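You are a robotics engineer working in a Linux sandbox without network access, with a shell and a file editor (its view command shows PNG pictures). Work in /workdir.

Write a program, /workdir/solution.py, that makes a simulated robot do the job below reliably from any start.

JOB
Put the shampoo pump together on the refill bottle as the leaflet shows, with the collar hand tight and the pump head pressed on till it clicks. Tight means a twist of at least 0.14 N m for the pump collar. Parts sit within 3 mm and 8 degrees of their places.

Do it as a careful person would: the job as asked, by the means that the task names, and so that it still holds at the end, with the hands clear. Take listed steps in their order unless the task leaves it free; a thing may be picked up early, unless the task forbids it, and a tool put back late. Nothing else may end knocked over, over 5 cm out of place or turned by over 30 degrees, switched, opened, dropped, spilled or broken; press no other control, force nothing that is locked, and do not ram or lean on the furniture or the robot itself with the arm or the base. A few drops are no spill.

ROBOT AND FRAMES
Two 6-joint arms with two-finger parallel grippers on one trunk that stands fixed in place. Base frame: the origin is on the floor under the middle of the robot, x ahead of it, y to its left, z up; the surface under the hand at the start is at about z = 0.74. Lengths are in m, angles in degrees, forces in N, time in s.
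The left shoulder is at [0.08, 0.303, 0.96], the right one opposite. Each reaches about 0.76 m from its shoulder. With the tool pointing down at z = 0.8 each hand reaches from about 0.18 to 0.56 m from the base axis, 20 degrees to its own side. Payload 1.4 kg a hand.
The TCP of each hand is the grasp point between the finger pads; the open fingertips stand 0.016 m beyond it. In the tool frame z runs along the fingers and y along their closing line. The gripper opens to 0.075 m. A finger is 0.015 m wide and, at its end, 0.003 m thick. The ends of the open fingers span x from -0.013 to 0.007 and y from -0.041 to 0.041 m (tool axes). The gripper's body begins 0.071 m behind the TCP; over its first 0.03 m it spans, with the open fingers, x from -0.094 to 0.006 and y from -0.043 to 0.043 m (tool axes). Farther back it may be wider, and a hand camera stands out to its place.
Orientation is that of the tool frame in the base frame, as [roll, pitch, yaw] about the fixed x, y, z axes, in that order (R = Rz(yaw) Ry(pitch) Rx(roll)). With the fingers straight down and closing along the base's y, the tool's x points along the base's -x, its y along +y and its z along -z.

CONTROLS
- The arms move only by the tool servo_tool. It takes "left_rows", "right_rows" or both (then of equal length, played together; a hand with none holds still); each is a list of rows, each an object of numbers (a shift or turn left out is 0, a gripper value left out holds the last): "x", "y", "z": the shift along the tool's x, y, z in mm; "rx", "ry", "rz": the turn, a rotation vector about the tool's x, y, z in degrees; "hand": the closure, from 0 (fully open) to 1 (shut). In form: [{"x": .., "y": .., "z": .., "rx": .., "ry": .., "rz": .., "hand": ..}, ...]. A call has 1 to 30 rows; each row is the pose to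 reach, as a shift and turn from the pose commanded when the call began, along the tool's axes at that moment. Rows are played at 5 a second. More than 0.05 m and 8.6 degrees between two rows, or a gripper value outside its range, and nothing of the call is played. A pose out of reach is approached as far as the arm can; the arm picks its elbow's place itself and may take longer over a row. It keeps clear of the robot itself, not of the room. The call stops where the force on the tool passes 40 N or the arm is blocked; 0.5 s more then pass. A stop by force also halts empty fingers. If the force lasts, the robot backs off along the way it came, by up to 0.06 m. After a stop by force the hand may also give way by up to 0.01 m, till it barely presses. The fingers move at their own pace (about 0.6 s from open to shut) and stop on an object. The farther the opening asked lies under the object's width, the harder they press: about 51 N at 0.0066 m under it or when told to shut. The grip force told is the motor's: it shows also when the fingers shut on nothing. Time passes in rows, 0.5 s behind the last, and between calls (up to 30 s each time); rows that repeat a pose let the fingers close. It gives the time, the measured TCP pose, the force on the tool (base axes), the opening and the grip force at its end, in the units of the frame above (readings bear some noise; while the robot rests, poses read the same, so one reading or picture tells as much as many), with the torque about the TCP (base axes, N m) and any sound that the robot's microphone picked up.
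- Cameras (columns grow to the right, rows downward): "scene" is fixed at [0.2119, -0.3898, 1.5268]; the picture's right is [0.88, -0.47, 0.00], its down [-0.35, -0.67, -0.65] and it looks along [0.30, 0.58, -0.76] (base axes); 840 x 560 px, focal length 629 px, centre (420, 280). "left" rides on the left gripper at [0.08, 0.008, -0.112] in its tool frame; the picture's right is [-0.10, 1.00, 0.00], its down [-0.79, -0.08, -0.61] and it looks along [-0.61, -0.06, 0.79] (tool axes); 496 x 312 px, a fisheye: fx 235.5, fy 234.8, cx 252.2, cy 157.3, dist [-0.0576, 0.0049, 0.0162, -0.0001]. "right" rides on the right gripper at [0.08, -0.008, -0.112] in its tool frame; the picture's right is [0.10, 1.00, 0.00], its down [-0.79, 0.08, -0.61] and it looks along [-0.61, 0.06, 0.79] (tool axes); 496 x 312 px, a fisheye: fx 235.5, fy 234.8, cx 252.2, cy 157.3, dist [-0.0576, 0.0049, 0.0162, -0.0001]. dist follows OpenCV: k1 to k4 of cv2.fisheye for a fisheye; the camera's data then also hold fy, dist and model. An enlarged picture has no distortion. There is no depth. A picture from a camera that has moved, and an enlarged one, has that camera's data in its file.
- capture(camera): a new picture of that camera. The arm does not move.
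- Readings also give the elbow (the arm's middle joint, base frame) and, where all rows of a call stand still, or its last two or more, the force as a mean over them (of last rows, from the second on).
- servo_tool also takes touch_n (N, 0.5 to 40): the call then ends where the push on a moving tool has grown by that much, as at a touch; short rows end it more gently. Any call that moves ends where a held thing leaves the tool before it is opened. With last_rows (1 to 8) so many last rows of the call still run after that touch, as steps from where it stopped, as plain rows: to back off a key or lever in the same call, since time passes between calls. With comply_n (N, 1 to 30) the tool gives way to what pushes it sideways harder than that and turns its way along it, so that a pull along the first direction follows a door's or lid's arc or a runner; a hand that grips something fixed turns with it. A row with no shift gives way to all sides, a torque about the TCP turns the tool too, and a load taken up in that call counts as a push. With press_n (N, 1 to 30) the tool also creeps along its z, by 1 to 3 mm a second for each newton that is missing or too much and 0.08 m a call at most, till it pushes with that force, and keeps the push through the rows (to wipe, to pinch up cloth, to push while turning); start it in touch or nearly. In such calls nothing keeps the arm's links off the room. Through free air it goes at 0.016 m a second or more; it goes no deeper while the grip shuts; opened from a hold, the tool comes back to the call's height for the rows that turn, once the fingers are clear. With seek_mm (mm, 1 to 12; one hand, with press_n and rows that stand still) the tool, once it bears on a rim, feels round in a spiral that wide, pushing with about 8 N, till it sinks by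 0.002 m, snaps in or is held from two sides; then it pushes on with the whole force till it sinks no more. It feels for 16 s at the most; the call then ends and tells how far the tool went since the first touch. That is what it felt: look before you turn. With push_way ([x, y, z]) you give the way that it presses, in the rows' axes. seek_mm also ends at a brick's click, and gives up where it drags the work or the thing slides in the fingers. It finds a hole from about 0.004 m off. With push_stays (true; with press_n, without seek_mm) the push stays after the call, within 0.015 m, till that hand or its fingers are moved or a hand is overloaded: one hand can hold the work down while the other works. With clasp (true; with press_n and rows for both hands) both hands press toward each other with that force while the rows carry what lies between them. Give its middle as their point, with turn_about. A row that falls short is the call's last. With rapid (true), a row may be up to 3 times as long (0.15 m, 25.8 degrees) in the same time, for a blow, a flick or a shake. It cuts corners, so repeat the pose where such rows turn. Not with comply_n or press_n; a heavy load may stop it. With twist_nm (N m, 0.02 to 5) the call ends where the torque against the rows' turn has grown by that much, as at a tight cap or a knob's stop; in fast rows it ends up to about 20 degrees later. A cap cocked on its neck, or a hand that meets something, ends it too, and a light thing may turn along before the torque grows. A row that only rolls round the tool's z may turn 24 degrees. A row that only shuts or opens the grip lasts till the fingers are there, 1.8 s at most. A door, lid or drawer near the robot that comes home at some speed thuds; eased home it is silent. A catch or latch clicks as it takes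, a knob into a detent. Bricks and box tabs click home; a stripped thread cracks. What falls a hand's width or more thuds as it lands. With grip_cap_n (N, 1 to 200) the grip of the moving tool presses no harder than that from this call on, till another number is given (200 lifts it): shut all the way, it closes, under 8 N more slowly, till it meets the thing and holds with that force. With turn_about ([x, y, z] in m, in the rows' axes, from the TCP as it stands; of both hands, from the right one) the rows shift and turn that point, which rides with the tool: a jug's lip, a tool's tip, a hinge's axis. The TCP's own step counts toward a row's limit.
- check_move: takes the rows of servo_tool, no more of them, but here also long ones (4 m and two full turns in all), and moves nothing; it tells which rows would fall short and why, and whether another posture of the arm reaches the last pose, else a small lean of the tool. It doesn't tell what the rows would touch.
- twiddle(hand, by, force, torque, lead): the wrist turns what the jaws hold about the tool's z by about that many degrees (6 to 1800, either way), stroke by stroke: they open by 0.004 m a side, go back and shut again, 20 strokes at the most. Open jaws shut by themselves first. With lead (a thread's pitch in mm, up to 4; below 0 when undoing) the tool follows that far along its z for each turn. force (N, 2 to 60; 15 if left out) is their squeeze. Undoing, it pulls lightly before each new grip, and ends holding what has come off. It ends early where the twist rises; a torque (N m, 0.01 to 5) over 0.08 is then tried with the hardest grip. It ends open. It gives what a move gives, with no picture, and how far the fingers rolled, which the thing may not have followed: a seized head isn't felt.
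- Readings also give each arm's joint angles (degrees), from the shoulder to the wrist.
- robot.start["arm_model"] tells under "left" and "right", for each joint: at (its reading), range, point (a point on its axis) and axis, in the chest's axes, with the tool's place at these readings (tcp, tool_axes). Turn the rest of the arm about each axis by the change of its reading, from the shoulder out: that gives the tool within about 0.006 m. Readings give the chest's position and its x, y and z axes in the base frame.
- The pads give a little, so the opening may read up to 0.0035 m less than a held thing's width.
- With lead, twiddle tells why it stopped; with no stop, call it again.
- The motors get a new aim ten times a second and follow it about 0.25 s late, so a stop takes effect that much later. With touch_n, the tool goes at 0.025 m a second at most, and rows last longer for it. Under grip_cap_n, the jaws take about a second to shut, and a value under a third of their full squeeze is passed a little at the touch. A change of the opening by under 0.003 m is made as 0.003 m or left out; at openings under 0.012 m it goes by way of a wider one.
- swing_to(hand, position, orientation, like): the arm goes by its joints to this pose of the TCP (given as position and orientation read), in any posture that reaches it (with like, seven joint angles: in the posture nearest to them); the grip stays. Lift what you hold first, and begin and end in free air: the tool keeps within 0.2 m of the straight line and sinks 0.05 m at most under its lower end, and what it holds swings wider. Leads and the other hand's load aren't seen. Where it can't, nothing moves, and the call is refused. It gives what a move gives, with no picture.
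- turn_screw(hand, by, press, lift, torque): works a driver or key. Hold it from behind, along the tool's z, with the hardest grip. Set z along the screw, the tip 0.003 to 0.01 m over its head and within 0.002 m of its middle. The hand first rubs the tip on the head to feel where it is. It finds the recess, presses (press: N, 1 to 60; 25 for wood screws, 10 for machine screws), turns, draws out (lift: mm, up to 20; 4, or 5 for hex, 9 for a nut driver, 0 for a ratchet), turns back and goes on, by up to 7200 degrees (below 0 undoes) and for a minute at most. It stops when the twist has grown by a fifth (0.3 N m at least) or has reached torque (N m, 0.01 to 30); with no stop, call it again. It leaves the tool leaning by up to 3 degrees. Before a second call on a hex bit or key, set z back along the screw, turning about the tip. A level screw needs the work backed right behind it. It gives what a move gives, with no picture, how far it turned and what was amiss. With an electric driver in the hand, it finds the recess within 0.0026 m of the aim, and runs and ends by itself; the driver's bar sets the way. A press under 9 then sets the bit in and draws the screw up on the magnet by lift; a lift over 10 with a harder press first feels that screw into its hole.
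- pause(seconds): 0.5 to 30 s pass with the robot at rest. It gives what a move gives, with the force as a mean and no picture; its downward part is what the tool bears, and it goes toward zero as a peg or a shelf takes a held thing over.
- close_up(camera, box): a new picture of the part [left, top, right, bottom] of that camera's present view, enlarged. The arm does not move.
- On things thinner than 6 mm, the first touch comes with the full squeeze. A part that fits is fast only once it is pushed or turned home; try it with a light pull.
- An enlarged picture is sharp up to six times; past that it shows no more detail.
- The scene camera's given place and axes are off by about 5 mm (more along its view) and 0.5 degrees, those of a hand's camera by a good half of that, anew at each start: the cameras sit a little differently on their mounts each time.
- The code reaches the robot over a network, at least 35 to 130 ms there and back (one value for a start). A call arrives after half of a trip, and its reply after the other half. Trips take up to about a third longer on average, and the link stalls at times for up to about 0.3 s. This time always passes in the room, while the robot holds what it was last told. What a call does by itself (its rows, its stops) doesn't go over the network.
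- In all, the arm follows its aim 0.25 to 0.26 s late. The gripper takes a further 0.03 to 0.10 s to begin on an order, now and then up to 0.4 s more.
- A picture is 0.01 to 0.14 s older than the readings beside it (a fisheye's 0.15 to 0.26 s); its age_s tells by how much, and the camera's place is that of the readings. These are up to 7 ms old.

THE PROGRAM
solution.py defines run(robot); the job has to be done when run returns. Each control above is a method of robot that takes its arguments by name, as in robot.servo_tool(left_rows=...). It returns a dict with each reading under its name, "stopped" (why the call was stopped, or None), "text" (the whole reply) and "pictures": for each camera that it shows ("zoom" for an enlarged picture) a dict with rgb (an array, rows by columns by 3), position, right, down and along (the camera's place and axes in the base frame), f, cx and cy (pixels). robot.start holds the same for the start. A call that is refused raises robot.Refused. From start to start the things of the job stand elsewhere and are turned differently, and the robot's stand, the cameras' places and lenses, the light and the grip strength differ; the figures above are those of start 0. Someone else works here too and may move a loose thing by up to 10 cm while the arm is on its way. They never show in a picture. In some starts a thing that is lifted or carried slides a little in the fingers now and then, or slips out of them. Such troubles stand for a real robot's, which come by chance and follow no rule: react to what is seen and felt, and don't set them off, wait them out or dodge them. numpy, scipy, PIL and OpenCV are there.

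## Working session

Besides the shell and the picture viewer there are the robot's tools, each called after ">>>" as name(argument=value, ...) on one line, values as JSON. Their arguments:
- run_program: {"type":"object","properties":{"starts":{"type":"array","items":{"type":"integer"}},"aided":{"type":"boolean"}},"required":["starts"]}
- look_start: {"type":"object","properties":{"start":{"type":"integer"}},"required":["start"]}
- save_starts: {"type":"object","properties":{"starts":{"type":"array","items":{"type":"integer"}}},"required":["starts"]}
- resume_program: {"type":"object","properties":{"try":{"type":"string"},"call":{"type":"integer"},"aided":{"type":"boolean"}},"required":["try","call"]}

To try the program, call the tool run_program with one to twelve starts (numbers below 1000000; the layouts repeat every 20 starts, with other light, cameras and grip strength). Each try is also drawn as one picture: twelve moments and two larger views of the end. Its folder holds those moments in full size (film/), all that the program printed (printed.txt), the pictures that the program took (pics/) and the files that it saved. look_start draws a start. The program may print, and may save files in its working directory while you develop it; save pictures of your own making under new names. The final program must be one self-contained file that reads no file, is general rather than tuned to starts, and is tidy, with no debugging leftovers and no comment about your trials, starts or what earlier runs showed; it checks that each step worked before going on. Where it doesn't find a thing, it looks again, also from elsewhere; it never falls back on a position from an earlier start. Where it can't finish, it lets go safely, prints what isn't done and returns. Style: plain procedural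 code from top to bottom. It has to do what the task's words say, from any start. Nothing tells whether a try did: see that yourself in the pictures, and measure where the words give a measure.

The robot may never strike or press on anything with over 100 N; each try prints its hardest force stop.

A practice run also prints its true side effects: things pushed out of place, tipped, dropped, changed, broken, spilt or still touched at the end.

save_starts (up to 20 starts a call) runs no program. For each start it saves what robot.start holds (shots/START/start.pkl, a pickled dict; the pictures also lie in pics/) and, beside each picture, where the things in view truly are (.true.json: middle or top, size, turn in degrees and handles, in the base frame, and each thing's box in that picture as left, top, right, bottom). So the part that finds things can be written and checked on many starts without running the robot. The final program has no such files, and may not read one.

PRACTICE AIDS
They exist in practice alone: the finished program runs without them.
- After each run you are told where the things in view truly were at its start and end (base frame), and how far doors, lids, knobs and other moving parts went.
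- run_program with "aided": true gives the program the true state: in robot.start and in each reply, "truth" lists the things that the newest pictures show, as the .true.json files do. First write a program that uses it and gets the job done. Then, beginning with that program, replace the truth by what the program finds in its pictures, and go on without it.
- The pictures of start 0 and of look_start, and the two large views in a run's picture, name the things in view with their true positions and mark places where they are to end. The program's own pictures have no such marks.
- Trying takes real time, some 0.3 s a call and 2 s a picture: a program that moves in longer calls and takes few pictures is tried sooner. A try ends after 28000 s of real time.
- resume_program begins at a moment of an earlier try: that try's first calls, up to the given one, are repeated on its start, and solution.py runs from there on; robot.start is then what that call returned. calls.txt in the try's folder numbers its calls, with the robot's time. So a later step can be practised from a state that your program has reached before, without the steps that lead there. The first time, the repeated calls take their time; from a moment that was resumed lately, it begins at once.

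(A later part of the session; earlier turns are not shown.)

```bash
cd /workdir; cat src/f_robot.py src/h_calib.py; cat dev/lib.py dev/p1.py
```

```text
# ---------------------------------------------------------------- driving the arms

PLAY = np.array([0.27, 0.66, 0.5, 0.45, 0.42, 0.4])  # how far friction lets each joint trail its command
DROOP = np.array([0, 0, 0.17, 0, 0, 0])
JAWS = shift(y=1.2)  # the middle between the fingers, seen from the tool frame

arms = {}    # for each hand: its calibration, its last readings, its command and what it holds
places = {}  # the pose of each thing that is not in a hand
fixed = {}   # bodies that are only to be kept clear of


def true_pose(hand, q):
    """Where the jaws really are when the motors read q."""
    arm = arms[hand]
    return arm["base"] @ forward(hand, q + arm["offset"] + sag(hand, q)) @ JAWS


def tool(hand):
    return true_pose(hand, arms[hand]["q"])


def joints_for(hand, T, spare=2.0):
    """The motor angles that bring the jaws to T, or None where a joint would have less than spare left."""
    q = inverse(hand, inv(arms[hand]["base"]) @ T @ inv(JAWS))
    if q is None:
        return None
    q = q - arms[hand]["offset"]
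    if (q < LOW + spare).any() or (q > HIGH - spare).any() or q[2] < ELBOW_BEND + 8 + spare:
        return None
    return q - sag(hand, q)


def note(reply):
    for hand, arm in arms.items():
        q = inverse(hand, read_pose(reply, hand))
        arm["q"] = read_joints(reply, hand) if q is None else q
        arm["opening"] = reply[hand + "_grip_width"] * 1000
    return reply


def ease(robot, hand):
    """Set the hand's command to where the hand is, so that it is known again and presses on nothing."""
    arm = arms[hand]
    arm["command"] = q = arm["q"]
    T = forward(hand, q)
    angles = Rotation.from_matrix(T[:3, :3]).as_euler("xyz", degrees=True)
    try:
        note(robot.swing_to(hand=hand, position=(T[:3, 3] / 1000).tolist(), orientation=angles.tolist(),
                            like=np.insert(q, 2, 0).tolist()))
    except robot.Refused:
        pass


def command(robot, paths, **options):
    """Send joint commands, one row each, for one or both hands. Returns the last reply."""
    count = max(len(path) for path in paths.values())
    for first in range(0, count, 30):
        rows = {}
        for hand, path in paths.items():
            start = inv(forward(hand, arms[hand]["command"]))
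            part = [path[min(i, len(path) - 1)] for i in range(first, min(first + 30, count))]
            steps = [start @ forward(hand, q) for q in part]
            rows[hand + "_rows"] = [dict(zip(("x", "y", "z", "rx", "ry", "rz"), np.r_[T[:3, 3], rotvec(T)].tolist()))
                                    for T in steps]
            arms[hand]["command"] = part[-1]
        reply = note(robot.servo_tool(**rows, **options))
        if reply["stopped"]:
            log("stopped:", reply["text"])  # DEBUG
            for hand in paths:
                ease(robot, hand)
            break
    return reply


def follow(robot, paths, **options):
    """Take the joints through these angles, leading each by its play. Returns the last reply."""
    commands = {}
    for hand, path in paths.items():
        arm = arms[hand]
        last, lead, commands[hand] = arm["q"], arm["command"] + DROOP - arm["q"], []
        for q in [*path, path[-1]]:
            lead = np.clip(lead + 8 * (q - last), -PLAY, PLAY)
            commands[hand].append(q - DROOP + lead)
            last = q
    return command(robot, commands, **options)


def paced(count):
    """Fractions of a way for count rows, starting and ending slowly."""
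    t = np.arange(1, count + 1) / count
    return 0.45 * t + 0.55 * t * t * (3 - 2 * t)


def sweep(hand, start, end, speed=1.0):
    """Rows straight through joint space, none longer than a row may be."""
    poses = [forward(hand, start + (end - start) * t) for t in np.linspace(0, 1, 9)]
    steps = np.array([gap(a, b) for a, b in zip(poses, poses[1:])])
    count = 8 * max(norm(steps[:, :3]).max() / 30, norm(steps[:, 3:]).max() / 5.6) / speed
    return [start + (end - start) * t for t in paced(int(count) + 1)]


def glide(robot, hand, goal, pace=12.0, **options):
    """Move the jaws on a straight line, pace mm a row. Returns whether nothing stopped them."""
    start = tool(hand)
    step = gap(start, goal)
    count = int(max(norm(step[:3]) / pace, norm(step[3:]) / 3)) + 1
    path = [joints_for(hand, nudged(start, step * t), -1) for t in paced(count)]
    path = list(itertools.takewhile(lambda q: q is not None, path))
    return bool(path) and not follow(robot, {hand: path}, **options)["stopped"] and len(path) == count


def settle(robot, hand, goal, within, point=TIPS[:3, 3]):
    """Trim the joints till a point that rides with the jaws is near its place."""
    arm, q = arms[hand], joints_for(hand, goal, -1)
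    for _ in range(4):
        if q is None or norm((at(tool(hand), point) - at(goal, point)) * [1, 1, 0.6]) < within:
            return
        error, lead = q - arm["q"], arm["command"] + DROOP - arm["q"]
        limit = np.where(error * lead > 0, np.clip(abs(lead), PLAY, PLAY + 0.5), PLAY)
        wanted = q - DROOP + np.clip(lead + 12 * error, -limit, limit)
        command(robot, {hand: [np.where(abs(error) > 0.06, wanted, arm["command"])] * 2})


def jaws(robot, hand, opening, force=None):
    """Open the jaws to a width, or shut them with a force."""
    options = {"grip_cap_n": force} if force else {}
    rows = [{"hand": float(np.clip(1 - opening / OPEN, 0, 1))}] * (4 if force else 1)
    return note(robot.servo_tool(**{hand + "_rows": rows}, **options))


# ---------------------------------------------------------------- taking pictures

def camera_pose(picture):
    u, _, v = np.linalg.svd(np.c_[picture["right"], picture["down"], picture["along"]])
    return pose(u @ v, np.array(picture["position"]) * 1000)


def bent(lens, angle):
    """How far from the middle of a fisheye picture, in focal lengths, a ray at this angle falls."""
    return angle * (1 + sum(k * angle ** (2 * i + 2) for i, k in enumerate(lens["dist"])))


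def gripper(hand, T, opening, margin=0.0):
    """The bodies of a gripper with their poses and margins."""
    fingers = [(FINGERS[side], T @ shift(y=side * opening / 2), margin / 3) for side in (-1, 1)]
    return fingers + [(PALM, T, margin)]


def locate_view(view):
    """Work out from a view's readings where its camera and the two grippers were."""
    hand, poses = view["hand"], {hand: true_pose(hand, q) for hand, (q, _) in view["readings"].items()}
    view["T"] = poses[hand] @ arms[hand]["mount"]
    view["hands"] = (gripper(hand, poses[hand], view["readings"][hand][1], 1.5)
                     + gripper(OTHER[hand], poses[OTHER[hand]], view["readings"][OTHER[hand]][1], 5)
                     + [(CAMERA, poses[OTHER[hand]], 5)])
    return view


def close_up(robot, hand, point, radius):
    """An enlarged picture from a hand's camera of what lies within radius of a point, or None if out of view."""
    arm = arms[hand]
    lens, p = arm["lens"], at(inv(tool(hand) @ arm["mount"]), point)
    height, width = lens["size"]
    middle = [lens["cx"], lens["cy"]] + lens["f"] * unit(p[:2]) * bent(lens, angle_between(p, UP) * RAD)
    if not (30 < middle[0] < width - 30 and 0 < middle[1] < height):
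        return None
    half = np.clip(lens["f"] * np.arctan(radius / norm(p)), 41, 120)
    middle = np.clip(middle, half, [width - half, height - half])
    picture = robot.close_up(camera=hand, box=np.r_[middle - half, middle + half].round().astype(int).tolist())
    picture = picture["pictures"]["zoom"]
    return locate_view({"rgb": cv2.GaussianBlur(picture["rgb"], (0, 0), 0.8), "f": picture["f"], "cx": picture["cx"],
                        "cy": picture["cy"], "hand": hand, "table": arm["table"], "stand": (hand, *arm["q"]),
                        "doubt": np.array([1, 1, 1, 0.12, 0.12, 0.12]),
                        "readings": {h: (a["q"], a["opening"]) for h, a in arms.items()}})


def aimed(hand, eye, target, roll=0.0, lift=18.0):
    """The pose of the jaws at which the camera sees the target from eye, clear of the fingers."""
    along = unit(np.asarray(target, float) - eye)
    right = unit(np.cross(UP, along + [1e-3, 0, 0]))
    right = unit(right - along * (right @ along))
    return pose(np.c_[right, np.cross(along, right), along], eye) @ rz(roll) @ rx(-lift) @ inv(arms[hand]["mount"])


# ---------------------------------------------------------------- calibrating the arms by their own pictures

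def fit_mount(robot, hand):
    """Correct the camera's place on the gripper by where it sees the two fingertips."""
    T, half = tool(hand), arms[hand]["opening"] / 2
    views = [close_up(robot, hand, at(T, [0, side * half, 2]), 24) for side in (-1, 1)]
    stumps = [(solid("black", blocks=[box((-60, -70, -40), (30, 70, -9))], spacing=50), T, 0)]
    for view in views:
        view.update(hands=stumps, doubt=np.array([4, 4, 6, 0.01, 0.01, 0.01]))
    guesses = {side: (FINGERTIPS[side], T @ shift(y=side * half), T, np.full(6, 0.01)) for side in (-1, 1)}
    _, support, cameras = fit(views, guesses, reaches=(7, 7, 5, 3, 2, 1.4, 1, 1))
    log("mount", hand, support, gap(T @ arms[hand]["mount"], cameras[views[0]["stand"]]))  # DEBUG
    seen = min(share or 0 for share in support.values()) > 0.6
    if seen:
        arms[hand]["mount"] = inv(T) @ cameras[views[0]["stand"]]
    return seen


def features(lens, grey, mask):
    """Rays to the distinctive spots of a fisheye picture, and their descriptors."""
    large = cv2.resize(grey, None, fx=2, fy=2, interpolation=cv2.INTER_CUBIC)
    spots, marks = cv2.SIFT_create(1200, contrastThreshold=0.02).detectAndCompute(large, mask)
    flat = (np.array([spot.pt for spot in spots]) + 0.25) / 2 - 0.5 - [lens["cx"], lens["cy"]]
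    flat /= [lens["f"], lens["fy"]]
    angles = np.linspace(0, 1.4, 300)
    angle = np.interp(norm(flat), bent(lens, angles), angles)
    return np.c_[unit(flat) * np.sin(angle)[:, None], np.cos(angle)], np.sqrt(marks / marks.sum(1, keepdims=True))


def tracks(shots):
    """Spots that three or more pictures share: for each sighting its picture, its spot and its ray."""
    masks = {}
    for hand in SIDE:
        own_body = np.percentile([shot["grey"] for shot in shots if shot["hand"] == hand], 85, axis=0) < 110
        masks[hand] = cv2.resize(1 - cv2.dilate(own_body.astype(np.uint8), np.ones((7, 7))), None, fx=2, fy=2)
    found = [features(arms[shot["hand"]]["lens"], shot["grey"], masks[shot["hand"]]) for shot in shots]
    first = np.cumsum([0] + [len(rays) for rays, _ in found])
    links = []
    for i, j in itertools.combinations(range(len(shots)), 2):
        alike = found[i][1] @ found[j][1].T
        best, (second, top) = alike.argmax(1), np.partition(alike, -2, axis=1)[:, -2:].T
        own = np.flatnonzero((alike.argmax(0)[best] == np.arange(len(best))) & (1 - top < 0.55 * (1 - second)))
        if len(own) >= 15:
            a, b = found[i][0][own], found[j][0][best[own]]
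            _, good = cv2.findEssentialMat(a[:, :2] / a[:, 2:], b[:, :2] / b[:, 2:], np.eye(3), cv2.USAC_DEFAULT,
                                           0.999, 0.003)
            if good is not None and good.sum() >= 14:
                links.append(np.c_[first[i] + own, first[j] + best[own]][good.ravel() > 0])
    links = np.concatenate(links).T
    _, spot = connected_components(coo_matrix((np.ones(links.shape[1]), links), (first[-1],) * 2), directed=False)
    shot = np.repeat(np.arange(len(shots)), np.diff(first))
    seen = coo_matrix((np.ones(len(spot)), (spot, shot))).toarray()
    keep = ((seen.sum(1) >= 3) & (seen.max(1) == 1))[spot]
    return shot[keep], np.unique(spot[keep], return_inverse=True)[1], np.vstack([rays for rays, _ in found])[keep]


def totals(index, values):
    out = np.zeros((index.max() + 1, *values.shape[1:]))
    np.add.at(out, index, values)
    return out


def calibrate(shots):
    """Find the joints' zero errors and the cameras' and shoulders' true places by bundle adjustment.

    Returns the spots that the pictures share, in the base frame.
    """
    shot, spot, rays = tracks(shots)
    nominal = {hand: arms[hand]["mount"] for hand in SIDE}
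    own = {"left": slice(0, 18), "right": slice(18, 36)}
    doubt = np.r_[np.concatenate([[2.0] * 6 + [arms[hand]["mount doubt"]] * 3 + [0.25] * 3 + [8, 3, 2, 0.3, 0.3, 0.001]
                                  for hand in own]), np.full(6 * len(shots), 0.1)]
    x, count = np.zeros(len(doubt)), len(shots)

    def camera(i, x):
        hand = shots[i]["hand"]
        offset, mount, base = x[own[hand]].reshape(3, 6)
        arms[hand].update(offset=offset, mount=moved(nominal[hand], TIPS, mount),
                          base=moved(np.eye(4), shift(60, 300 * SIDE[hand], 960), base))
        return true_pose(hand, shots[i]["q"] + x[36 + 6 * i:42 + 6 * i]) @ arms[hand]["mount"]

    for step, scale in enumerate([0.1] * 3 + [0.03] * 3 + [0.01] * 4 + [0.004] * 4 + [0.002] * 8):
        if step in (0, 10):
            J = np.zeros((count, 6, len(x)))
            for i in range(count):
                columns, here = own[shots[i]["hand"]], camera(i, x)
                J[i, :, columns] = np.transpose([gap(here, camera(i, x + d / 100)) * 100 for d in np.eye(len(x))[columns]])
                J[i, :, 36 + 6 * i:42 + 6 * i] = J[i, :, columns][:, :6]
            J = J.reshape(6 * count, -1)
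        cameras = np.array([camera(i, x) for i in range(count)])
        eye, ray = cameras[shot, :3, 3], np.einsum("nij,nj->ni", cameras[shot, :3, :3], rays)
        if step == 0:
            flat = np.eye(3) - ray[:, :, None] * ray[:, None]
            spots = np.linalg.solve(totals(spot, flat + 1e-6 * np.eye(3)), totals(spot, flat @ eye[..., None]))[..., 0]
            depth = (totals(spot, ((spots[spot] - eye) * ray).sum(1)) / np.bincount(spot))[spot]
            depth = np.where(depth > 100, np.clip(depth, 200, 3000), 1500)
            spots = totals(spot, eye + ray * depth[:, None]) / np.bincount(spot)[:, None]
        way = unit(spots[spot] - eye)
        root = 2 / np.sqrt(scale ** 2 + norm(way - ray) ** 2)[:, None, None]
        miss = root * (way - ray)[..., None]
        by_spot = root * (np.eye(3) - way[:, :, None] * way[:, None]) / norm(spots[spot] - eye)[:, None, None]
        by_camera = np.concatenate([-by_spot, root * RAD * np.cross(np.eye(3), ray[:, None])], 2)
        loose = np.linalg.inv(totals(spot, by_spot.mT @ by_spot) + 3e-6 * np.eye(3))
        pull = totals(spot, by_spot.mT @ miss)
        both = np.zeros((count, len(spots), 6, 3))
        both[shot, spot] = by_camera.mT @ by_spot
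        through, both = [m.transpose(0, 2, 1, 3).reshape(6 * count, -1) for m in (both @ loose, both)]
        firm, push = -through @ both.T, -through @ pull.ravel()
        for i in range(count):
            rows = by_camera[shot == i].reshape(-1, 6)
            firm[6 * i:6 * i + 6, 6 * i:6 * i + 6] += rows.T @ rows
            push[6 * i:6 * i + 6] += rows.T @ miss[shot == i].ravel()
        change = -np.linalg.solve(J.T @ firm @ J + np.diag(doubt ** -2.0), J.T @ push + x / doubt ** 2)
        x += change
        spots -= (loose @ (pull + (both.T @ J @ change).reshape(-1, 3, 1)))[..., 0]
    for i in range(count):
        camera(i, x)
    log("calibration", len(spots), np.bincount(shot), np.median(norm(way - ray)) * 235, x[:18], x[18:36], x[36:].std())  # DEBUG
    return spots[totals(spot, norm(way - ray)) / np.bincount(spot) < 0.003]
import glob,pickle,sys,os,time
for f in sorted(glob.glob('/workdir/src/*.py')): exec(compile(open(f).read(),f,'exec'))
np.set_printoptions(precision=2,suppress=True,linewidth=200)
def log(*a): print(*a)
def sheet(ims,name='/workdir/pics/v.png',cols=4,size=400):
    ims=[cv2.resize(i,(size,size),interpolation=cv2.INTER_AREA) for i in ims]
    while len(ims)%cols: ims.append(np.zeros_like(ims[0]))
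    cv2.imwrite(name,np.vstack([np.hstack(ims[i:i+cols]) for i in range(0,len(ims),cols)])[...,::-1])
from lib import *
st=pickle.load(open('../shots/0/start.pkl','rb'))
for h in SIDE: arms[h]=dict(base=np.eye(4),offset=np.zeros(6),mount=inv(read_pose(st,h)@JAWS)@camera_pose(st['pictures'][h]))
print(len(PALM_SKIN),len(FINGER_SKIN))
for eye,tg,roll in (((215,330,1080),(240,330,740),0),((300,520,1040),(500,330,740),0),((430,540,1040),(510,340,740),-30),((400,330,1090),(500,330,740),0),((280,130,1030),(500,290,740),20),((190,280,960),(560,130,800),0),((370,330,1040),(500,90,740),20),((380,150,1090),(490,90,740),0),((230,200,1130),(620,200,800),-45)):
    T=aimed('left',np.array(eye,float),tg,roll);q=joints_for('left',T);print(eye,T[:3,3].round(),q if q is None else q.round(),chain('left',q)[1][3:5].round().tolist() if q is not None else inverse('left',T))
for k in range(20):
    st=pickle.load(open(f'../shots/{k}/start.pkl','rb'));print(k,st['left_position'],st['right_position'],read_joints(st,'left')[5],read_joints(st,'right')[5],end=' | ' if k%2==0 else '\n')
```

```bash
cd /workdir; cat survey.py; python3 survey.py; ls start0/pics pics shots/0 shots/0/pics runs/005_start0 runs/006_start0
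```

```text
import json,glob,pickle,numpy as np,cv2
T={}
for i in range(20):
    d={}
    for c in('scene','left','right'):
        for t in json.load(open(f'shots/{i}/pics/000_{c}.true.json'))['things']: d[t['name']]=t
    T[i]=d
for n in ['refill bottle','neck seal','pump barrel','valve ball','pump spring','piston','pump collar','pump head','valve board','plunger board']:
    print(n)
    for i in range(20):
        t=T[i].get(n)
        print('  ',i,None if t is None else (t['centre'],t['size'],t['yaw'],t['tilt'],t['foot_top_z']))
print(set(k for i in T for k in T[i]))
for i in range(20):
    s=pickle.load(open(f'shots/{i}/start.pkl','rb'))
    p=s['pictures']['scene']
    print(i,p['position'],p['along'],p['f'],s['left_position'],s['right_position'],s['chest position'],[ (s['pictures'][h]['f'],s['pictures'][h]['rgb'].shape) for h in('left','right')])
for g in range(5):
    ims=[pickle.load(open(f'shots/{i}/start.pkl','rb'))['pictures']['scene']['rgb'] for i in range(g*4,g*4+4)]
    cv2.imwrite(f'pics/sv{g}.png',np.vstack([np.hstack(ims[:2]),np.hstack(ims[2:])])[...,::-1])
refill bottle
   0 ([0.518, 0.146, 0.801], [0.058, 0.058, 0.122], -103.0, 0, [0.74, 0.862])
   1 ([0.527, -0.008, 0.801], [0.058, 0.058, 0.122], -68.0, 0, [0.74, 0.862])
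   2 ([0.51, 0.134, 0.801], [0.058, 0.058, 0.122], -100.0, 0, [0.74, 0.862])
   3 ([0.508, 0.17, 0.801], [0.058, 0.058, 0.122], -77.0, 0, [0.74, 0.862])
   4 ([0.522, 0.06, 0.801], [0.058, 0.058, 0.122], -95.0, 0, [0.74, 0.862])
   5 ([0.541, 0.098, 0.801], [0.058, 0.058, 0.122], -77.0, 0, [0.74, 0.862])
   6 ([0.5, 0.042, 0.801], [0.058, 0.058, 0.122], -106.0, 0, [0.74, 0.862])
   7 ([0.501, 0.165, 0.801], [0.058, 0.058, 0.122], -109.0, 0, [0.74, 0.862])
   8 ([0.516, 0.117, 0.801], [0.058, 0.058, 0.122], -96.0, 0, [0.74, 0.862])
   9 ([0.527, -0.042, 0.801], [0.058, 0.058, 0.122], -100.0, 0, [0.74, 0.862])
   10 ([0.506, 0.051, 0.801], [0.058, 0.058, 0.122], -58.0, 0, [0.74, 0.862])
   11 ([0.518, -0.011, 0.801], [0.058, 0.058, 0.122], -87.0, 0, [0.74, 0.862])
   12 ([0.524, 0.055, 0.801], [0.058, 0.058, 0.122], -60.0, 0, [0.74, 0.862])
   13 ([0.516, 0.012, 0.801], [0.058, 0.058, 0.122], -75.0, 0, [0.74, 0.862])
   14 ([0.523, -0.063, 0.801], [0.058, 0.058, 0.122], -84.0, 0, [0.74, 0.862])
   15 ([0.52, 0.043, 0.801], [0.058, 0.058, 0.122], -50.0, 0, [0.74, 0.862])
   16 ([0.532, 0.034, 0.801], [0.058, 0.058, 0.122], -83.0, 0, [0.74, 0.862])
   17 ([0.54, 0.058, 0.801], [0.058, 0.058, 0.122], -108.0, 0, [0.74, 0.862])
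   18 ([0.529, 0.012, 0.801], [0.058, 0.058, 0.122], -90.0, 0, [0.74, 0.862])
   19 ([0.515, 0.089, 0.801], [0.058, 0.058, 0.122], -54.0, 0, [0.74, 0.862])
neck seal
   0 ([0.496, 0.26, 0.753], [0.037, 0.037, 0.011], 87.0, 0, [0.748, 0.759])
   1 ([0.577, 0.255, 0.75], [0.037, 0.037, 0.011], 115.0, 20, [0.736, 0.764])
   2 ([0.563, 0.378, 0.753], [0.037, 0.037, 0.011], -23.0, 0, [0.748, 0.759])
   3 ([0.443, 0.34, 0.753], [0.037, 0.037, 0.011], -94.0, 0, [0.748, 0.759])
   4 ([0.512, 0.2, 0.753], [0.037, 0.037, 0.011], 0.0, 0, [0.748, 0.759])
   5 ([0.443, 0.235, 0.753], [0.037, 0.037, 0.011], -134.0, 0, [0.748, 0.759])
   6 ([0.556, 0.18, 0.753], [0.037, 0.037, 0.011], 109.0, 0, [0.748, 0.759])
   7 ([0.43, 0.286, 0.75], [0.037, 0.037, 0.011], 168.0, 22, [0.737, 0.764])
   8 ([0.437, 0.197, 0.746], [0.037, 0.037, 0.011], 12.0, 4, [0.739, 0.754])
   9 ([0.537, 0.243, 0.753], [0.037, 0.037, 0.011], -133.0, 0, [0.748, 0.759])
   10 ([0.581, 0.336, 0.753], [0.037, 0.037, 0.011], 35.0, 0, [0.748, 0.759])
   11 ([0.494, 0.141, 0.753], [0.037, 0.037, 0.011], -107.0, 0, [0.748, 0.759])
   12 ([0.515, 0.157, 0.753], [0.037, 0.037, 0.011], -58.0, 0, [0.748, 0.759])
   13 ([0.562, 0.268, 0.745], [0.037, 0.037, 0.011], -91.0, 0, [0.74, 0.751])
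   14 ([0.456, 0.116, 0.753], [0.037, 0.037, 0.011], 83.0, 0, [0.748, 0.759])
   15 ([0.496, 0.143, 0.753], [0.037, 0.037, 0.011], -165.0, 0, [0.748, 0.759])
   16 ([0.426, 0.204, 0.745], [0.037, 0.037, 0.011], -90.0, 0, [0.74, 0.751])
   17 ([0.495, 0.142, 0.753], [0.037, 0.037, 0.011], 51.0, 0, [0.748, 0.759])
   18 ([0.428, 0.159, 0.75], [0.037, 0.037, 0.011], -121.0, 19, [0.736, 0.763])
   19 ([0.457, 0.205, 0.753], [0.037, 0.037, 0.011], 33.0, 0, [0.748, 0.759])
pump barrel
   0 ([0.58, 0.337, 0.759], [0.037, 0.035, 0.131], -163.0, 83, [0.733, 0.784])
   1 ([0.447, 0.221, 0.761], [0.037, 0.035, 0.131], -29.0, 93, [0.732, 0.789])
   2 ([0.474, 0.208, 0.751], [0.037, 0.035, 0.131], 80.0, 83, [0.721, 0.782])
   3 ([0.59, 0.421, 0.755], [0.037, 0.035, 0.131], 64.0, 87, [0.734, 0.776])
   4 ([0.627, 0.231, 0.751], [0.037, 0.035, 0.131], -38.0, 83, [0.718, 0.785])
   5 ([0.539, 0.262, 0.759], [0.037, 0.035, 0.131], -89.0, 83, [0.733, 0.784])
   6 ([0.566, 0.26, 0.759], [0.037, 0.035, 0.131], -58.0, 83, [0.734, 0.784])
   7 ([0.536, 0.4, 0.76], [0.037, 0.035, 0.131], 75.0, 90, [0.742, 0.777])
   8 ([0.519, 0.259, 0.759], [0.037, 0.035, 0.131], -58.0, 83, [0.727, 0.792])
   9 ([0.495, 0.106, 0.759], [0.037, 0.035, 0.131], -152.0, 83, [0.733, 0.784])
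   10 ([0.511, 0.236, 0.763], [0.037, 0.035, 0.131], -120.0, 88, [0.743, 0.783])
   11 ([0.545, 0.238, 0.759], [0.037, 0.035, 0.131], -68.0, 83, [0.733, 0.784])
   12 ([0.55, 0.302, 0.755], [0.037, 0.035, 0.131], 134.0, 87, [0.734, 0.776])
   13 ([0.541, 0.055, 0.751], [0.037, 0.035, 0.131], 99.0, 83, [0.719, 0.784])
   14 ([0.592, 0.066, 0.751], [0.037, 0.035, 0.131], 142.0, 83, [0.719, 0.784])
   15 ([0.461, 0.208, 0.76], [0.037, 0.035, 0.131], -135.0, 90, [0.742, 0.777])
   16 ([0.564, 0.291, 0.759], [0.037, 0.035, 0.131], -38.0, 83, [0.733, 0.784])
   17 ([0.558, 0.312, 0.758], [0.037, 0.035, 0.131], 29.0, 83, [0.727, 0.79])
   18 ([0.558, 0.237, 0.759], [0.037, 0.035, 0.131], -41.0, 83, [0.733, 0.784])
   19 ([0.542, 0.344, 0.76], [0.037, 0.035, 0.131], -126.0, 93, [0.739, 0.782])
valve ball
   0 None
   1 ([0.463, 0.32, 0.746], [0.013, 0.013, 0.013], -110.0, 0, [0.74, 0.753])
   2 ([0.429, 0.33, 0.746], [0.013, 0.013, 0.013], -141.0, 0, [0.74, 0.753])
   3 ([0.482, 0.495, 0.746], [0.013, 0.013, 0.013], 47.0, 0, [0.74, 0.753])
   4 ([0.48, 0.295, 0.754], [0.013, 0.013, 0.013], 83.0, 0, [0.748, 0.761])
   5 ([0.457, 0.4, 0.746], [0.013, 0.013, 0.013], 128.0, 0, [0.74, 0.753])
   6 ([0.46, 0.387, 0.746], [0.013, 0.013, 0.013], -179.0, 0, [0.74, 0.753])
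   7 ([0.367, 0.339, 0.746], [0.013, 0.013, 0.013], -40.0, 0, [0.74, 0.753])
   8 ([0.501, 0.383, 0.746], [0.013, 0.013, 0.013], 112.0, 0, [0.74, 0.753])
   9 None
   10 ([0.369, 0.294, 0.746], [0.013, 0.013, 0.013], -178.0, 0, [0.74, 0.753])
   11 ([0.432, 0.314, 0.746], [0.013, 0.013, 0.013], 45.0, 0, [0.74, 0.753])
   12 None
   13 ([0.5, 0.173, 0.754], [0.013, 0.013, 0.013], 147.0, 0, [0.748, 0.761])
   14 ([0.483, 0.195, 0.754], [0.013, 0.013, 0.013], -113.0, 0, [0.748, 0.761])
   15 ([0.418, 0.351, 0.746], [0.013, 0.013, 0.013], -56.0, 0, [0.74, 0.753])
   16 None
   17 ([0.391, 0.333, 0.746], [0.013, 0.013, 0.013], 123.0, 0, [0.74, 0.753])
   18 ([0.503, 0.287, 0.746], [0.013, 0.013, 0.013], -92.0, 0, [0.74, 0.753])
   19 ([0.443, 0.431, 0.746], [0.013, 0.013, 0.013], 125.0, 0, [0.74, 0.753])
pump spring
   0 ([0.511, 0.335, 0.763], [0.018, 0.017, 0.03], 21.0, 0, [0.748, 0.778])
   1 ([0.508, 0.236, 0.763], [0.018, 0.017, 0.03], -7.0, 0, [0.748, 0.778])
   2 ([0.515, 0.364, 0.763], [0.018, 0.017, 0.03], -13.0, 0, [0.748, 0.778])
   3 ([0.542, 0.472, 0.749], [0.018, 0.017, 0.03], -1.0, 90, [0.736, 0.761])
   4 ([0.428, 0.222, 0.755], [0.018, 0.017, 0.03], -15.0, 0, [0.74, 0.77])
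   5 ([0.586, 0.356, 0.763], [0.018, 0.017, 0.03], 53.0, 0, [0.748, 0.778])
   6 ([0.567, 0.311, 0.763], [0.018, 0.017, 0.03], -113.0, 0, [0.748, 0.778])
   7 ([0.605, 0.318, 0.749], [0.018, 0.017, 0.03], -78.0, 90, [0.737, 0.76])
   8 ([0.468, 0.276, 0.757], [0.018, 0.017, 0.03], -115.0, 90, [0.745, 0.768])
   9 None
   10 ([0.509, 0.333, 0.763], [0.018, 0.017, 0.03], 11.0, 0, [0.748, 0.778])
   11 ([0.442, 0.097, 0.763], [0.018, 0.017, 0.03], -74.0, 0, [0.748, 0.778])
   12 ([0.595, 0.278, 0.763], [0.018, 0.017, 0.03], -175.0, 0, [0.748, 0.778])
   13 ([0.465, 0.141, 0.763], [0.018, 0.017, 0.03], -58.0, 0, [0.748, 0.778])
   14 ([0.509, 0.238, 0.763], [0.018, 0.017, 0.03], -94.0, 0, [0.748, 0.778])
   15 ([0.53, 0.317, 0.755], [0.018, 0.017, 0.03], -157.0, 0, [0.74, 0.77])
   16 ([0.494, 0.14, 0.763], [0.018, 0.017, 0.03], -104.0, 0, [0.748, 0.778])
   17 ([0.431, 0.181, 0.755], [0.018, 0.017, 0.03], 92.0, 0, [0.74, 0.77])
   18 ([0.45, 0.107, 0.763], [0.018, 0.017, 0.03], -60.0, 0, [0.748, 0.778])
   19 ([0.576, 0.214, 0.763], [0.018, 0.017, 0.03], -150.0, 0, [0.748, 0.778])
piston
   0 ([0.471, -0.007, 0.773], [0.018, 0.018, 0.05], -134.0, 0, [0.748, 0.798])
   1 ([0.568, -0.323, 0.748], [0.018, 0.018, 0.05], -176.0, 95, [0.733, 0.763])
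   2 ([0.437, -0.017, 0.773], [0.018, 0.018, 0.05], -1.0, 0, [0.748, 0.798])
   3 ([0.57, -0.026, 0.773], [0.018, 0.018, 0.05], 110.0, 0, [0.748, 0.798])
   4 ([0.573, -0.097, 0.773], [0.018, 0.018, 0.05], -84.0, 0, [0.748, 0.798])
   5 ([0.451, -0.04, 0.773], [0.018, 0.018, 0.05], 3.0, 0, [0.748, 0.798])
   6 ([0.567, -0.247, 0.765], [0.018, 0.018, 0.05], 162.0, 0, [0.74, 0.79])
   7 ([0.453, -0.094, 0.773], [0.018, 0.018, 0.05], -104.0, 0, [0.748, 0.798])
   8 ([0.439, -0.15, 0.773], [0.018, 0.018, 0.05], -86.0, 0, [0.748, 0.798])
   9 ([0.473, -0.282, 0.773], [0.018, 0.018, 0.05], -152.0, 0, [0.748, 0.798])
   10 ([0.558, -0.118, 0.773], [0.018, 0.018, 0.05], 128.0, 0, [0.748, 0.798])
   11 ([0.471, -0.274, 0.748], [0.018, 0.018, 0.05], 174.0, 95, [0.735, 0.761])
   12 ([0.599, -0.072, 0.765], [0.018, 0.018, 0.05], 58.0, 0, [0.74, 0.79])
   13 ([0.465, -0.294, 0.773], [0.018, 0.018, 0.05], -48.0, 0, [0.748, 0.798])
   14 ([0.564, -0.204, 0.773], [0.018, 0.018, 0.05], 141.0, 0, [0.748, 0.798])
   15 ([0.449, -0.187, 0.773], [0.018, 0.018, 0.05], -19.0, 0, [0.748, 0.798])
   16 ([0.451, -0.23, 0.773], [0.018, 0.018, 0.05], 40.0, 0, [0.748, 0.798])
   17 ([0.46, -0.233, 0.773], [0.018, 0.018, 0.05], 72.0, 0, [0.748, 0.798])
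   18 ([0.519, -0.268, 0.773], [0.018, 0.018, 0.05], 12.0, 0, [0.748, 0.798])
   19 ([0.578, -0.094, 0.773], [0.018, 0.018, 0.05], -69.0, 0, [0.748, 0.798])
pump collar
   0 ([0.505, -0.138, 0.766], [0.046, 0.046, 0.036], 87.0, 0, [0.748, 0.783])
   1 ([0.568, -0.221, 0.766], [0.046, 0.046, 0.036], 81.0, 0, [0.748, 0.783])
   2 ([0.594, -0.086, 0.764], [0.046, 0.046, 0.036], -118.0, 18, [0.737, 0.79])
   3 ([0.491, -0.059, 0.766], [0.046, 0.046, 0.036], -10.0, 0, [0.748, 0.783])
   4 ([0.464, -0.197, 0.763], [0.046, 0.046, 0.036], 166.0, 14, [0.739, 0.786])
   5 ([0.529, -0.19, 0.766], [0.046, 0.046, 0.036], -126.0, 0, [0.748, 0.783])
   6 ([0.427, -0.122, 0.763], [0.046, 0.046, 0.036], -6.0, 15, [0.739, 0.787])
   7 ([0.511, -0.113, 0.766], [0.046, 0.046, 0.036], 111.0, 0, [0.748, 0.783])
   8 ([0.572, -0.034, 0.763], [0.046, 0.046, 0.036], 179.0, 16, [0.737, 0.789])
   9 ([0.571, -0.272, 0.764], [0.046, 0.046, 0.036], 81.0, 17, [0.737, 0.79])
   10 ([0.539, -0.191, 0.764], [0.046, 0.046, 0.036], 74.0, 18, [0.739, 0.789])
   11 ([0.529, -0.187, 0.766], [0.046, 0.046, 0.036], 100.0, 0, [0.748, 0.783])
   12 ([0.46, -0.253, 0.762], [0.046, 0.046, 0.036], 180.0, 12, [0.74, 0.785])
   13 ([0.596, -0.194, 0.763], [0.046, 0.046, 0.036], -72.0, 16, [0.738, 0.789])
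   14 ([0.511, -0.285, 0.766], [0.046, 0.046, 0.036], 98.0, 0, [0.748, 0.783])
   15 ([0.481, -0.104, 0.766], [0.046, 0.046, 0.036], 122.0, 0, [0.748, 0.783])
   16 ([0.548, -0.249, 0.763], [0.046, 0.046, 0.036], -14.0, 15, [0.739, 0.787])
   17 ([0.57, -0.079, 0.766], [0.046, 0.046, 0.036], -125.0, 2, [0.747, 0.784])
   18 ([0.439, -0.203, 0.766], [0.046, 0.046, 0.036], 77.0, 0, [0.748, 0.783])
   19 ([0.48, -0.201, 0.763], [0.046, 0.046, 0.036], 155.0, 15, [0.738, 0.788])
pump head
   0 ([0.441, -0.161, 0.752], [0.06, 0.028, 0.024], -112.0, 21, [0.729, 0.774])
   1 ([0.528, -0.147, 0.76], [0.06, 0.028, 0.024], -36.0, 0, [0.748, 0.772])
   2 ([0.463, -0.119, 0.76], [0.06, 0.028, 0.024], 115.0, 0, [0.748, 0.772])
   3 ([0.459, 0.044, 0.76], [0.06, 0.028, 0.024], -26.0, 0, [0.748, 0.772])
   4 ([0.495, -0.133, 0.76], [0.06, 0.028, 0.024], -170.0, 0, [0.748, 0.772])
   5 ([0.523, -0.059, 0.76], [0.06, 0.028, 0.024], 118.0, 0, [0.748, 0.772])
   6 ([0.582, -0.082, 0.76], [0.06, 0.028, 0.024], -14.0, 0, [0.748, 0.772])
   7 ([0.591, 0.004, 0.76], [0.06, 0.028, 0.024], 161.0, 0, [0.748, 0.772])
   8 ([0.489, -0.193, 0.76], [0.06, 0.028, 0.024], -71.0, 0, [0.748, 0.772])
   9 ([0.452, -0.131, 0.76], [0.06, 0.028, 0.024], 158.0, 0, [0.748, 0.772])
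   10 ([0.437, -0.062, 0.76], [0.06, 0.028, 0.024], -134.0, 0, [0.748, 0.772])
   11 ([0.58, -0.321, 0.752], [0.06, 0.028, 0.024], -150.0, 180, [0.74, 0.764])
   12 ([0.513, -0.096, 0.76], [0.06, 0.028, 0.024], 22.0, 0, [0.748, 0.772])
   13 ([0.477, -0.182, 0.76], [0.06, 0.028, 0.024], -51.0, 0, [0.748, 0.772])
   14 ([0.502, -0.2, 0.76], [0.06, 0.028, 0.024], 49.0, 0, [0.748, 0.772])
   15 ([0.461, -0.26, 0.751], [0.06, 0.028, 0.024], -70.0, 22, [0.728, 0.775])
   16 ([0.479, -0.098, 0.76], [0.06, 0.028, 0.024], -102.0, 0, [0.748, 0.772])
   17 ([0.509, -0.111, 0.76], [0.06, 0.028, 0.024], 95.0, 0, [0.748, 0.772])
   18 ([0.583, -0.124, 0.752], [0.06, 0.028, 0.024], -174.0, 0, [0.74, 0.764])
   19 ([0.461, -0.05, 0.76], [0.06, 0.028, 0.024], -125.0, 0, [0.748, 0.772])
valve board
   0 ([0.515, 0.32, 0.78], [0.17, 0.15, 0.08], -90.0, 0, [0.74, 0.82])
   1 None
   2 None
   3 ([0.515, 0.37, 0.78], [0.17, 0.15, 0.08], -90.0, 0, [0.74, 0.82])
   4 ([0.515, 0.27, 0.78], [0.17, 0.15, 0.08], -90.0, 0, [0.74, 0.82])
   5 ([0.518, 0.283, 0.78], [0.17, 0.15, 0.08], -90.0, 0, [0.74, 0.82])
   6 ([0.552, 0.233, 0.78], [0.17, 0.15, 0.08], -83.0, 0, [0.74, 0.82])
   7 ([0.512, 0.313, 0.78], [0.17, 0.15, 0.08], -87.0, 0, [0.74, 0.82])
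   8 ([0.533, 0.263, 0.78], [0.17, 0.15, 0.08], -95.0, 0, [0.74, 0.82])
   9 None
   10 ([0.515, 0.27, 0.78], [0.17, 0.15, 0.08], -90.0, 0, [0.74, 0.82])
   11 ([0.515, 0.17, 0.78], [0.17, 0.15, 0.08], -90.0, 0, [0.74, 0.82])
   12 ([0.529, 0.215, 0.78], [0.17, 0.15, 0.08], -92.0, 0, [0.74, 0.82])
   13 ([0.514, 0.157, 0.78], [0.17, 0.15, 0.08], -96.0, 0, [0.74, 0.82])
   14 None
   15 ([0.515, 0.22, 0.78], [0.17, 0.15, 0.08], -90.0, 0, [0.74, 0.82])
   16 ([0.528, 0.207, 0.78], [0.17, 0.15, 0.08], -86.0, 0, [0.74, 0.82])
   17 ([0.523, 0.222, 0.78], [0.17, 0.15, 0.08], -86.0, 0, [0.74, 0.82])
   18 ([0.515, 0.17, 0.78], [0.17, 0.15, 0.08], -90.0, 0, [0.74, 0.82])
   19 ([0.526, 0.27, 0.78], [0.17, 0.15, 0.08], -92.0, 0, [0.74, 0.82])
plunger board
   0 ([0.523, -0.073, 0.748], [0.16, 0.15, 0.016], -103.0, 0, [0.74, 0.756])
   1 ([0.525, -0.202, 0.748], [0.16, 0.15, 0.016], -94.0, 0, [0.74, 0.756])
   2 None
   3 None
   4 ([0.518, -0.102, 0.748], [0.16, 0.15, 0.016], -90.0, 0, [0.74, 0.756])
   5 ([0.509, -0.121, 0.748], [0.16, 0.15, 0.016], -99.0, 0, [0.74, 0.756])
   6 ([0.515, -0.155, 0.748], [0.16, 0.15, 0.016], -90.0, 0, [0.74, 0.756])
   7 None
   8 ([0.506, -0.11, 0.748], [0.16, 0.15, 0.016], -86.0, 0, [0.74, 0.756])
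   9 ([0.501, -0.199, 0.748], [0.16, 0.15, 0.016], -82.0, 0, [0.74, 0.756])
   10 None
   11 ([0.512, -0.161, 0.748], [0.16, 0.15, 0.016], -96.0, 0, [0.74, 0.756])
   12 ([0.506, -0.152, 0.748], [0.16, 0.15, 0.016], -87.0, 0, [0.74, 0.756])
   13 ([0.505, -0.236, 0.748], [0.16, 0.15, 0.016], -96.0, 0, [0.74, 0.756])
   14 None
   15 ([0.515, -0.155, 0.748], [0.16, 0.15, 0.016], -90.0, 0, [0.74, 0.756])
   16 ([0.515, -0.155, 0.748], [0.16, 0.15, 0.016], -90.0, 0, [0.74, 0.756])
   17 ([0.515, -0.155, 0.748], [0.16, 0.15, 0.016], -90.0, 0, [0.74, 0.756])
   18 ([0.515, -0.211, 0.748], [0.16, 0.15, 0.016], -77.0, 0, [0.74, 0.756])
   19 None
{'pump collar', 'neck seal', 'pump barrel', 'pump head', 'plunger board', 'valve ball', 'valve board', 'piston', 'refill bottle', 'pump spring'}
0 [ 0.2119 -0.3898  1.5268] [ 0.3045  0.5756 -0.7589] 628.7 [0.3276, 0.3427, 0.9989] [0.2709, -0.0235, 0.9995] [0.0002, 0.0003, 0.9601] [(235.5, (312, 496, 3)), (235.5, (312, 496, 3))]
1 [0.2293 0.0653 1.8669] [ 0.1309 -0.1531 -0.9795] 635.0 [0.2537, 0.4738, 0.9976] [0.2712, -0.4502, 0.9961] [-0.0001, -0.0001, 0.9599] [(235.5, (312, 496, 3)), (235.5, (312, 496, 3))]
2 [ 0.1846 -0.5065  1.6793] [ 0.1921  0.5248 -0.8293] 562.6 [0.2051, 0.5189, 0.9973] [0.3014, -0.3934, 0.9958] [0.0001, -0.0, 0.9601] [(235.5, (312, 496, 3)), (235.5, (312, 496, 3))]
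3 [0.1465 0.7685 1.4521] [ 0.3498 -0.6469 -0.6776] 672.6 [0.275, 0.2784, 1.0205] [0.3107, -0.3701, 0.9968] [-0.0, 0.0001, 0.9601] [(235.5, (312, 496, 3)), (235.5, (312, 496, 3))]
4 [0.1558 0.7776 1.2404] [ 0.3919 -0.8264 -0.4043] 751.6 [0.2823, 0.1788, 0.9984] [0.2832, -0.4339, 0.9971] [-0.0, -0.0001, 0.9601] [(235.5, (312, 496, 3)), (235.5, (312, 496, 3))]
5 [0.0488 0.7827 1.107 ] [ 0.5034 -0.8189 -0.2757] 685.4 [0.3411, 0.2466, 0.9993] [0.2947, -0.4138, 0.9957] [0.0, 0.0001, 0.9599] [(235.5, (312, 496, 3)), (235.5, (312, 496, 3))]
6 [ 0.0101 -0.7649  1.671 ] [ 0.4289  0.6443 -0.6332] 769.3 [0.3087, 0.2474, 0.9984] [0.2661, -0.0643, 0.9993] [0.0001, -0.0, 0.9602] [(235.5, (312, 496, 3)), (235.5, (312, 496, 3))]
7 [ 0.1626 -0.475   1.6189] [ 0.2733  0.5227 -0.8075] 523.1 [0.3355, 0.287, 0.9987] [0.3043, -0.3879, 0.9978] [-0.0001, -0.0, 0.96] [(235.5, (312, 496, 3)), (235.5, (312, 496, 3))]
8 [ 0.1171 -0.4223  1.6452] [ 0.3581  0.5447 -0.7584] 718.7 [0.3169, 0.2345, 1.0305] [0.3012, -0.4022, 0.9968] [0.0001, 0.0001, 0.96] [(235.5, (312, 496, 3)), (235.5, (312, 496, 3))]
9 [ 0.1564 -1.3377  1.7868] [ 0.2127  0.8063 -0.5519] 769.3 [0.2595, 0.4628, 0.9978] [0.2562, -0.0977, 1.0253] [-0.0, 0.0, 0.9599] [(235.5, (312, 496, 3)), (235.5, (312, 496, 3))]
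10 [ 0.2339 -0.2347  1.7696] [ 0.2192  0.3362 -0.9159] 728.8 [0.3172, 0.236, 0.9985] [0.2904, -0.4209, 0.9959] [0.0001, 0.0, 0.96] [(235.5, (312, 496, 3)), (235.5, (312, 496, 3))]
11 [0.1216 0.5443 1.4899] [ 0.4478 -0.538  -0.7141] 680.7 [0.2571, 0.0957, 0.9989] [0.2703, -0.4533, 1.024] [-0.0001, -0.0, 0.9601] [(235.5, (312, 496, 3)), (235.5, (312, 496, 3))]
12 [ 0.1558 -0.4619  1.5762] [ 0.3842  0.514  -0.7669] 648.1 [0.233, 0.4935, 1.0241] [0.2686, -0.0419, 1.0] [-0.0002, 0.0001, 0.9601] [(235.5, (312, 496, 3)), (235.5, (312, 496, 3))]
13 [ 0.2359 -0.2231  1.7246] [ 0.274   0.1979 -0.9411] 769.3 [0.3018, 0.1403, 0.9995] [0.2986, -0.1476, 0.9993] [-0.0001, -0.0002, 0.9599] [(235.5, (312, 496, 3)), (235.5, (312, 496, 3))]
14 [0.0524 0.4595 1.672 ] [ 0.3341 -0.4334 -0.837 ] 566.9 [0.2702, 0.4562, 0.9974] [0.2563, -0.4687, 1.0282] [0.0001, 0.0001, 0.9598] [(235.5, (312, 496, 3)), (235.5, (312, 496, 3))]
15 [ 0.221  -0.6536  1.3494] [ 0.2684  0.7758 -0.571 ] 643.8 [0.3259, 0.2218, 0.9989] [0.2671, -0.0518, 1.0002] [0.0002, 0.0, 0.9601] [(235.5, (312, 496, 3)), (235.5, (312, 496, 3))]
16 [ 0.2298 -0.259   1.7679] [ 0.2379  0.2873 -0.9278] 665.2 [0.2958, 0.1582, 0.9989] [0.2762, -0.4426, 0.997] [0.0, -0.0001, 0.9601] [(235.5, (312, 496, 3)), (235.5, (312, 496, 3))]
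17 [0.1446 0.6999 1.3407] [ 0.3804 -0.7299 -0.5679] 632.9 [0.2814, 0.1801, 0.9987] [0.2658, -0.066, 0.9994] [0.0001, -0.0001, 0.9601] [(235.5, (312, 496, 3)), (235.5, (312, 496, 3))]
18 [ 0.3611 -0.5727  1.4992] [ 0.1163  0.6656 -0.7372] 666.8 [0.3046, 0.1344, 0.9993] [0.3094, -0.1212, 0.9996] [-0.0, 0.0, 0.9601] [(235.5, (312, 496, 3)), (235.5, (312, 496, 3))]
19 [-0.0614 -0.3671  1.5934] [ 0.5469  0.4476 -0.7075] 769.3 [0.3042, 0.2508, 0.9984] [0.2937, -0.4175, 0.9959] [-0.0003, 0.0, 0.9598] [(235.5, (312, 496, 3)), (235.5, (312, 496, 3))]
pics:
s_ball.png
s_barrel.png
s_bottle.png
s_collar.png
s_grip.png
s_head.png
s_piston.png
s_seal.png
s_spring.png
s_tip.png
s_tips.png
sv0.png
sv1.png
sv2.png
sv3.png
sv4.png
v.png

runs/005_start0:
calls.txt
data.pkl
film
film.png
pics
printed.txt
solution.py

runs/006_start0:
calls.txt
data.pkl
film
film.png
pics
printed.txt
solution.py

shots/0:
pics
start.pkl

shots/0/pics:
000_left.json
000_left.png
000_left.true.json
000_right.json
000_right.png
000_right.true.json
000_scene.json
000_scene.png
000_scene.true.json

start0/pics:
000_left.json
000_left.png
000_right.json
000_right.png
000_scene.json
000_scene.png
```

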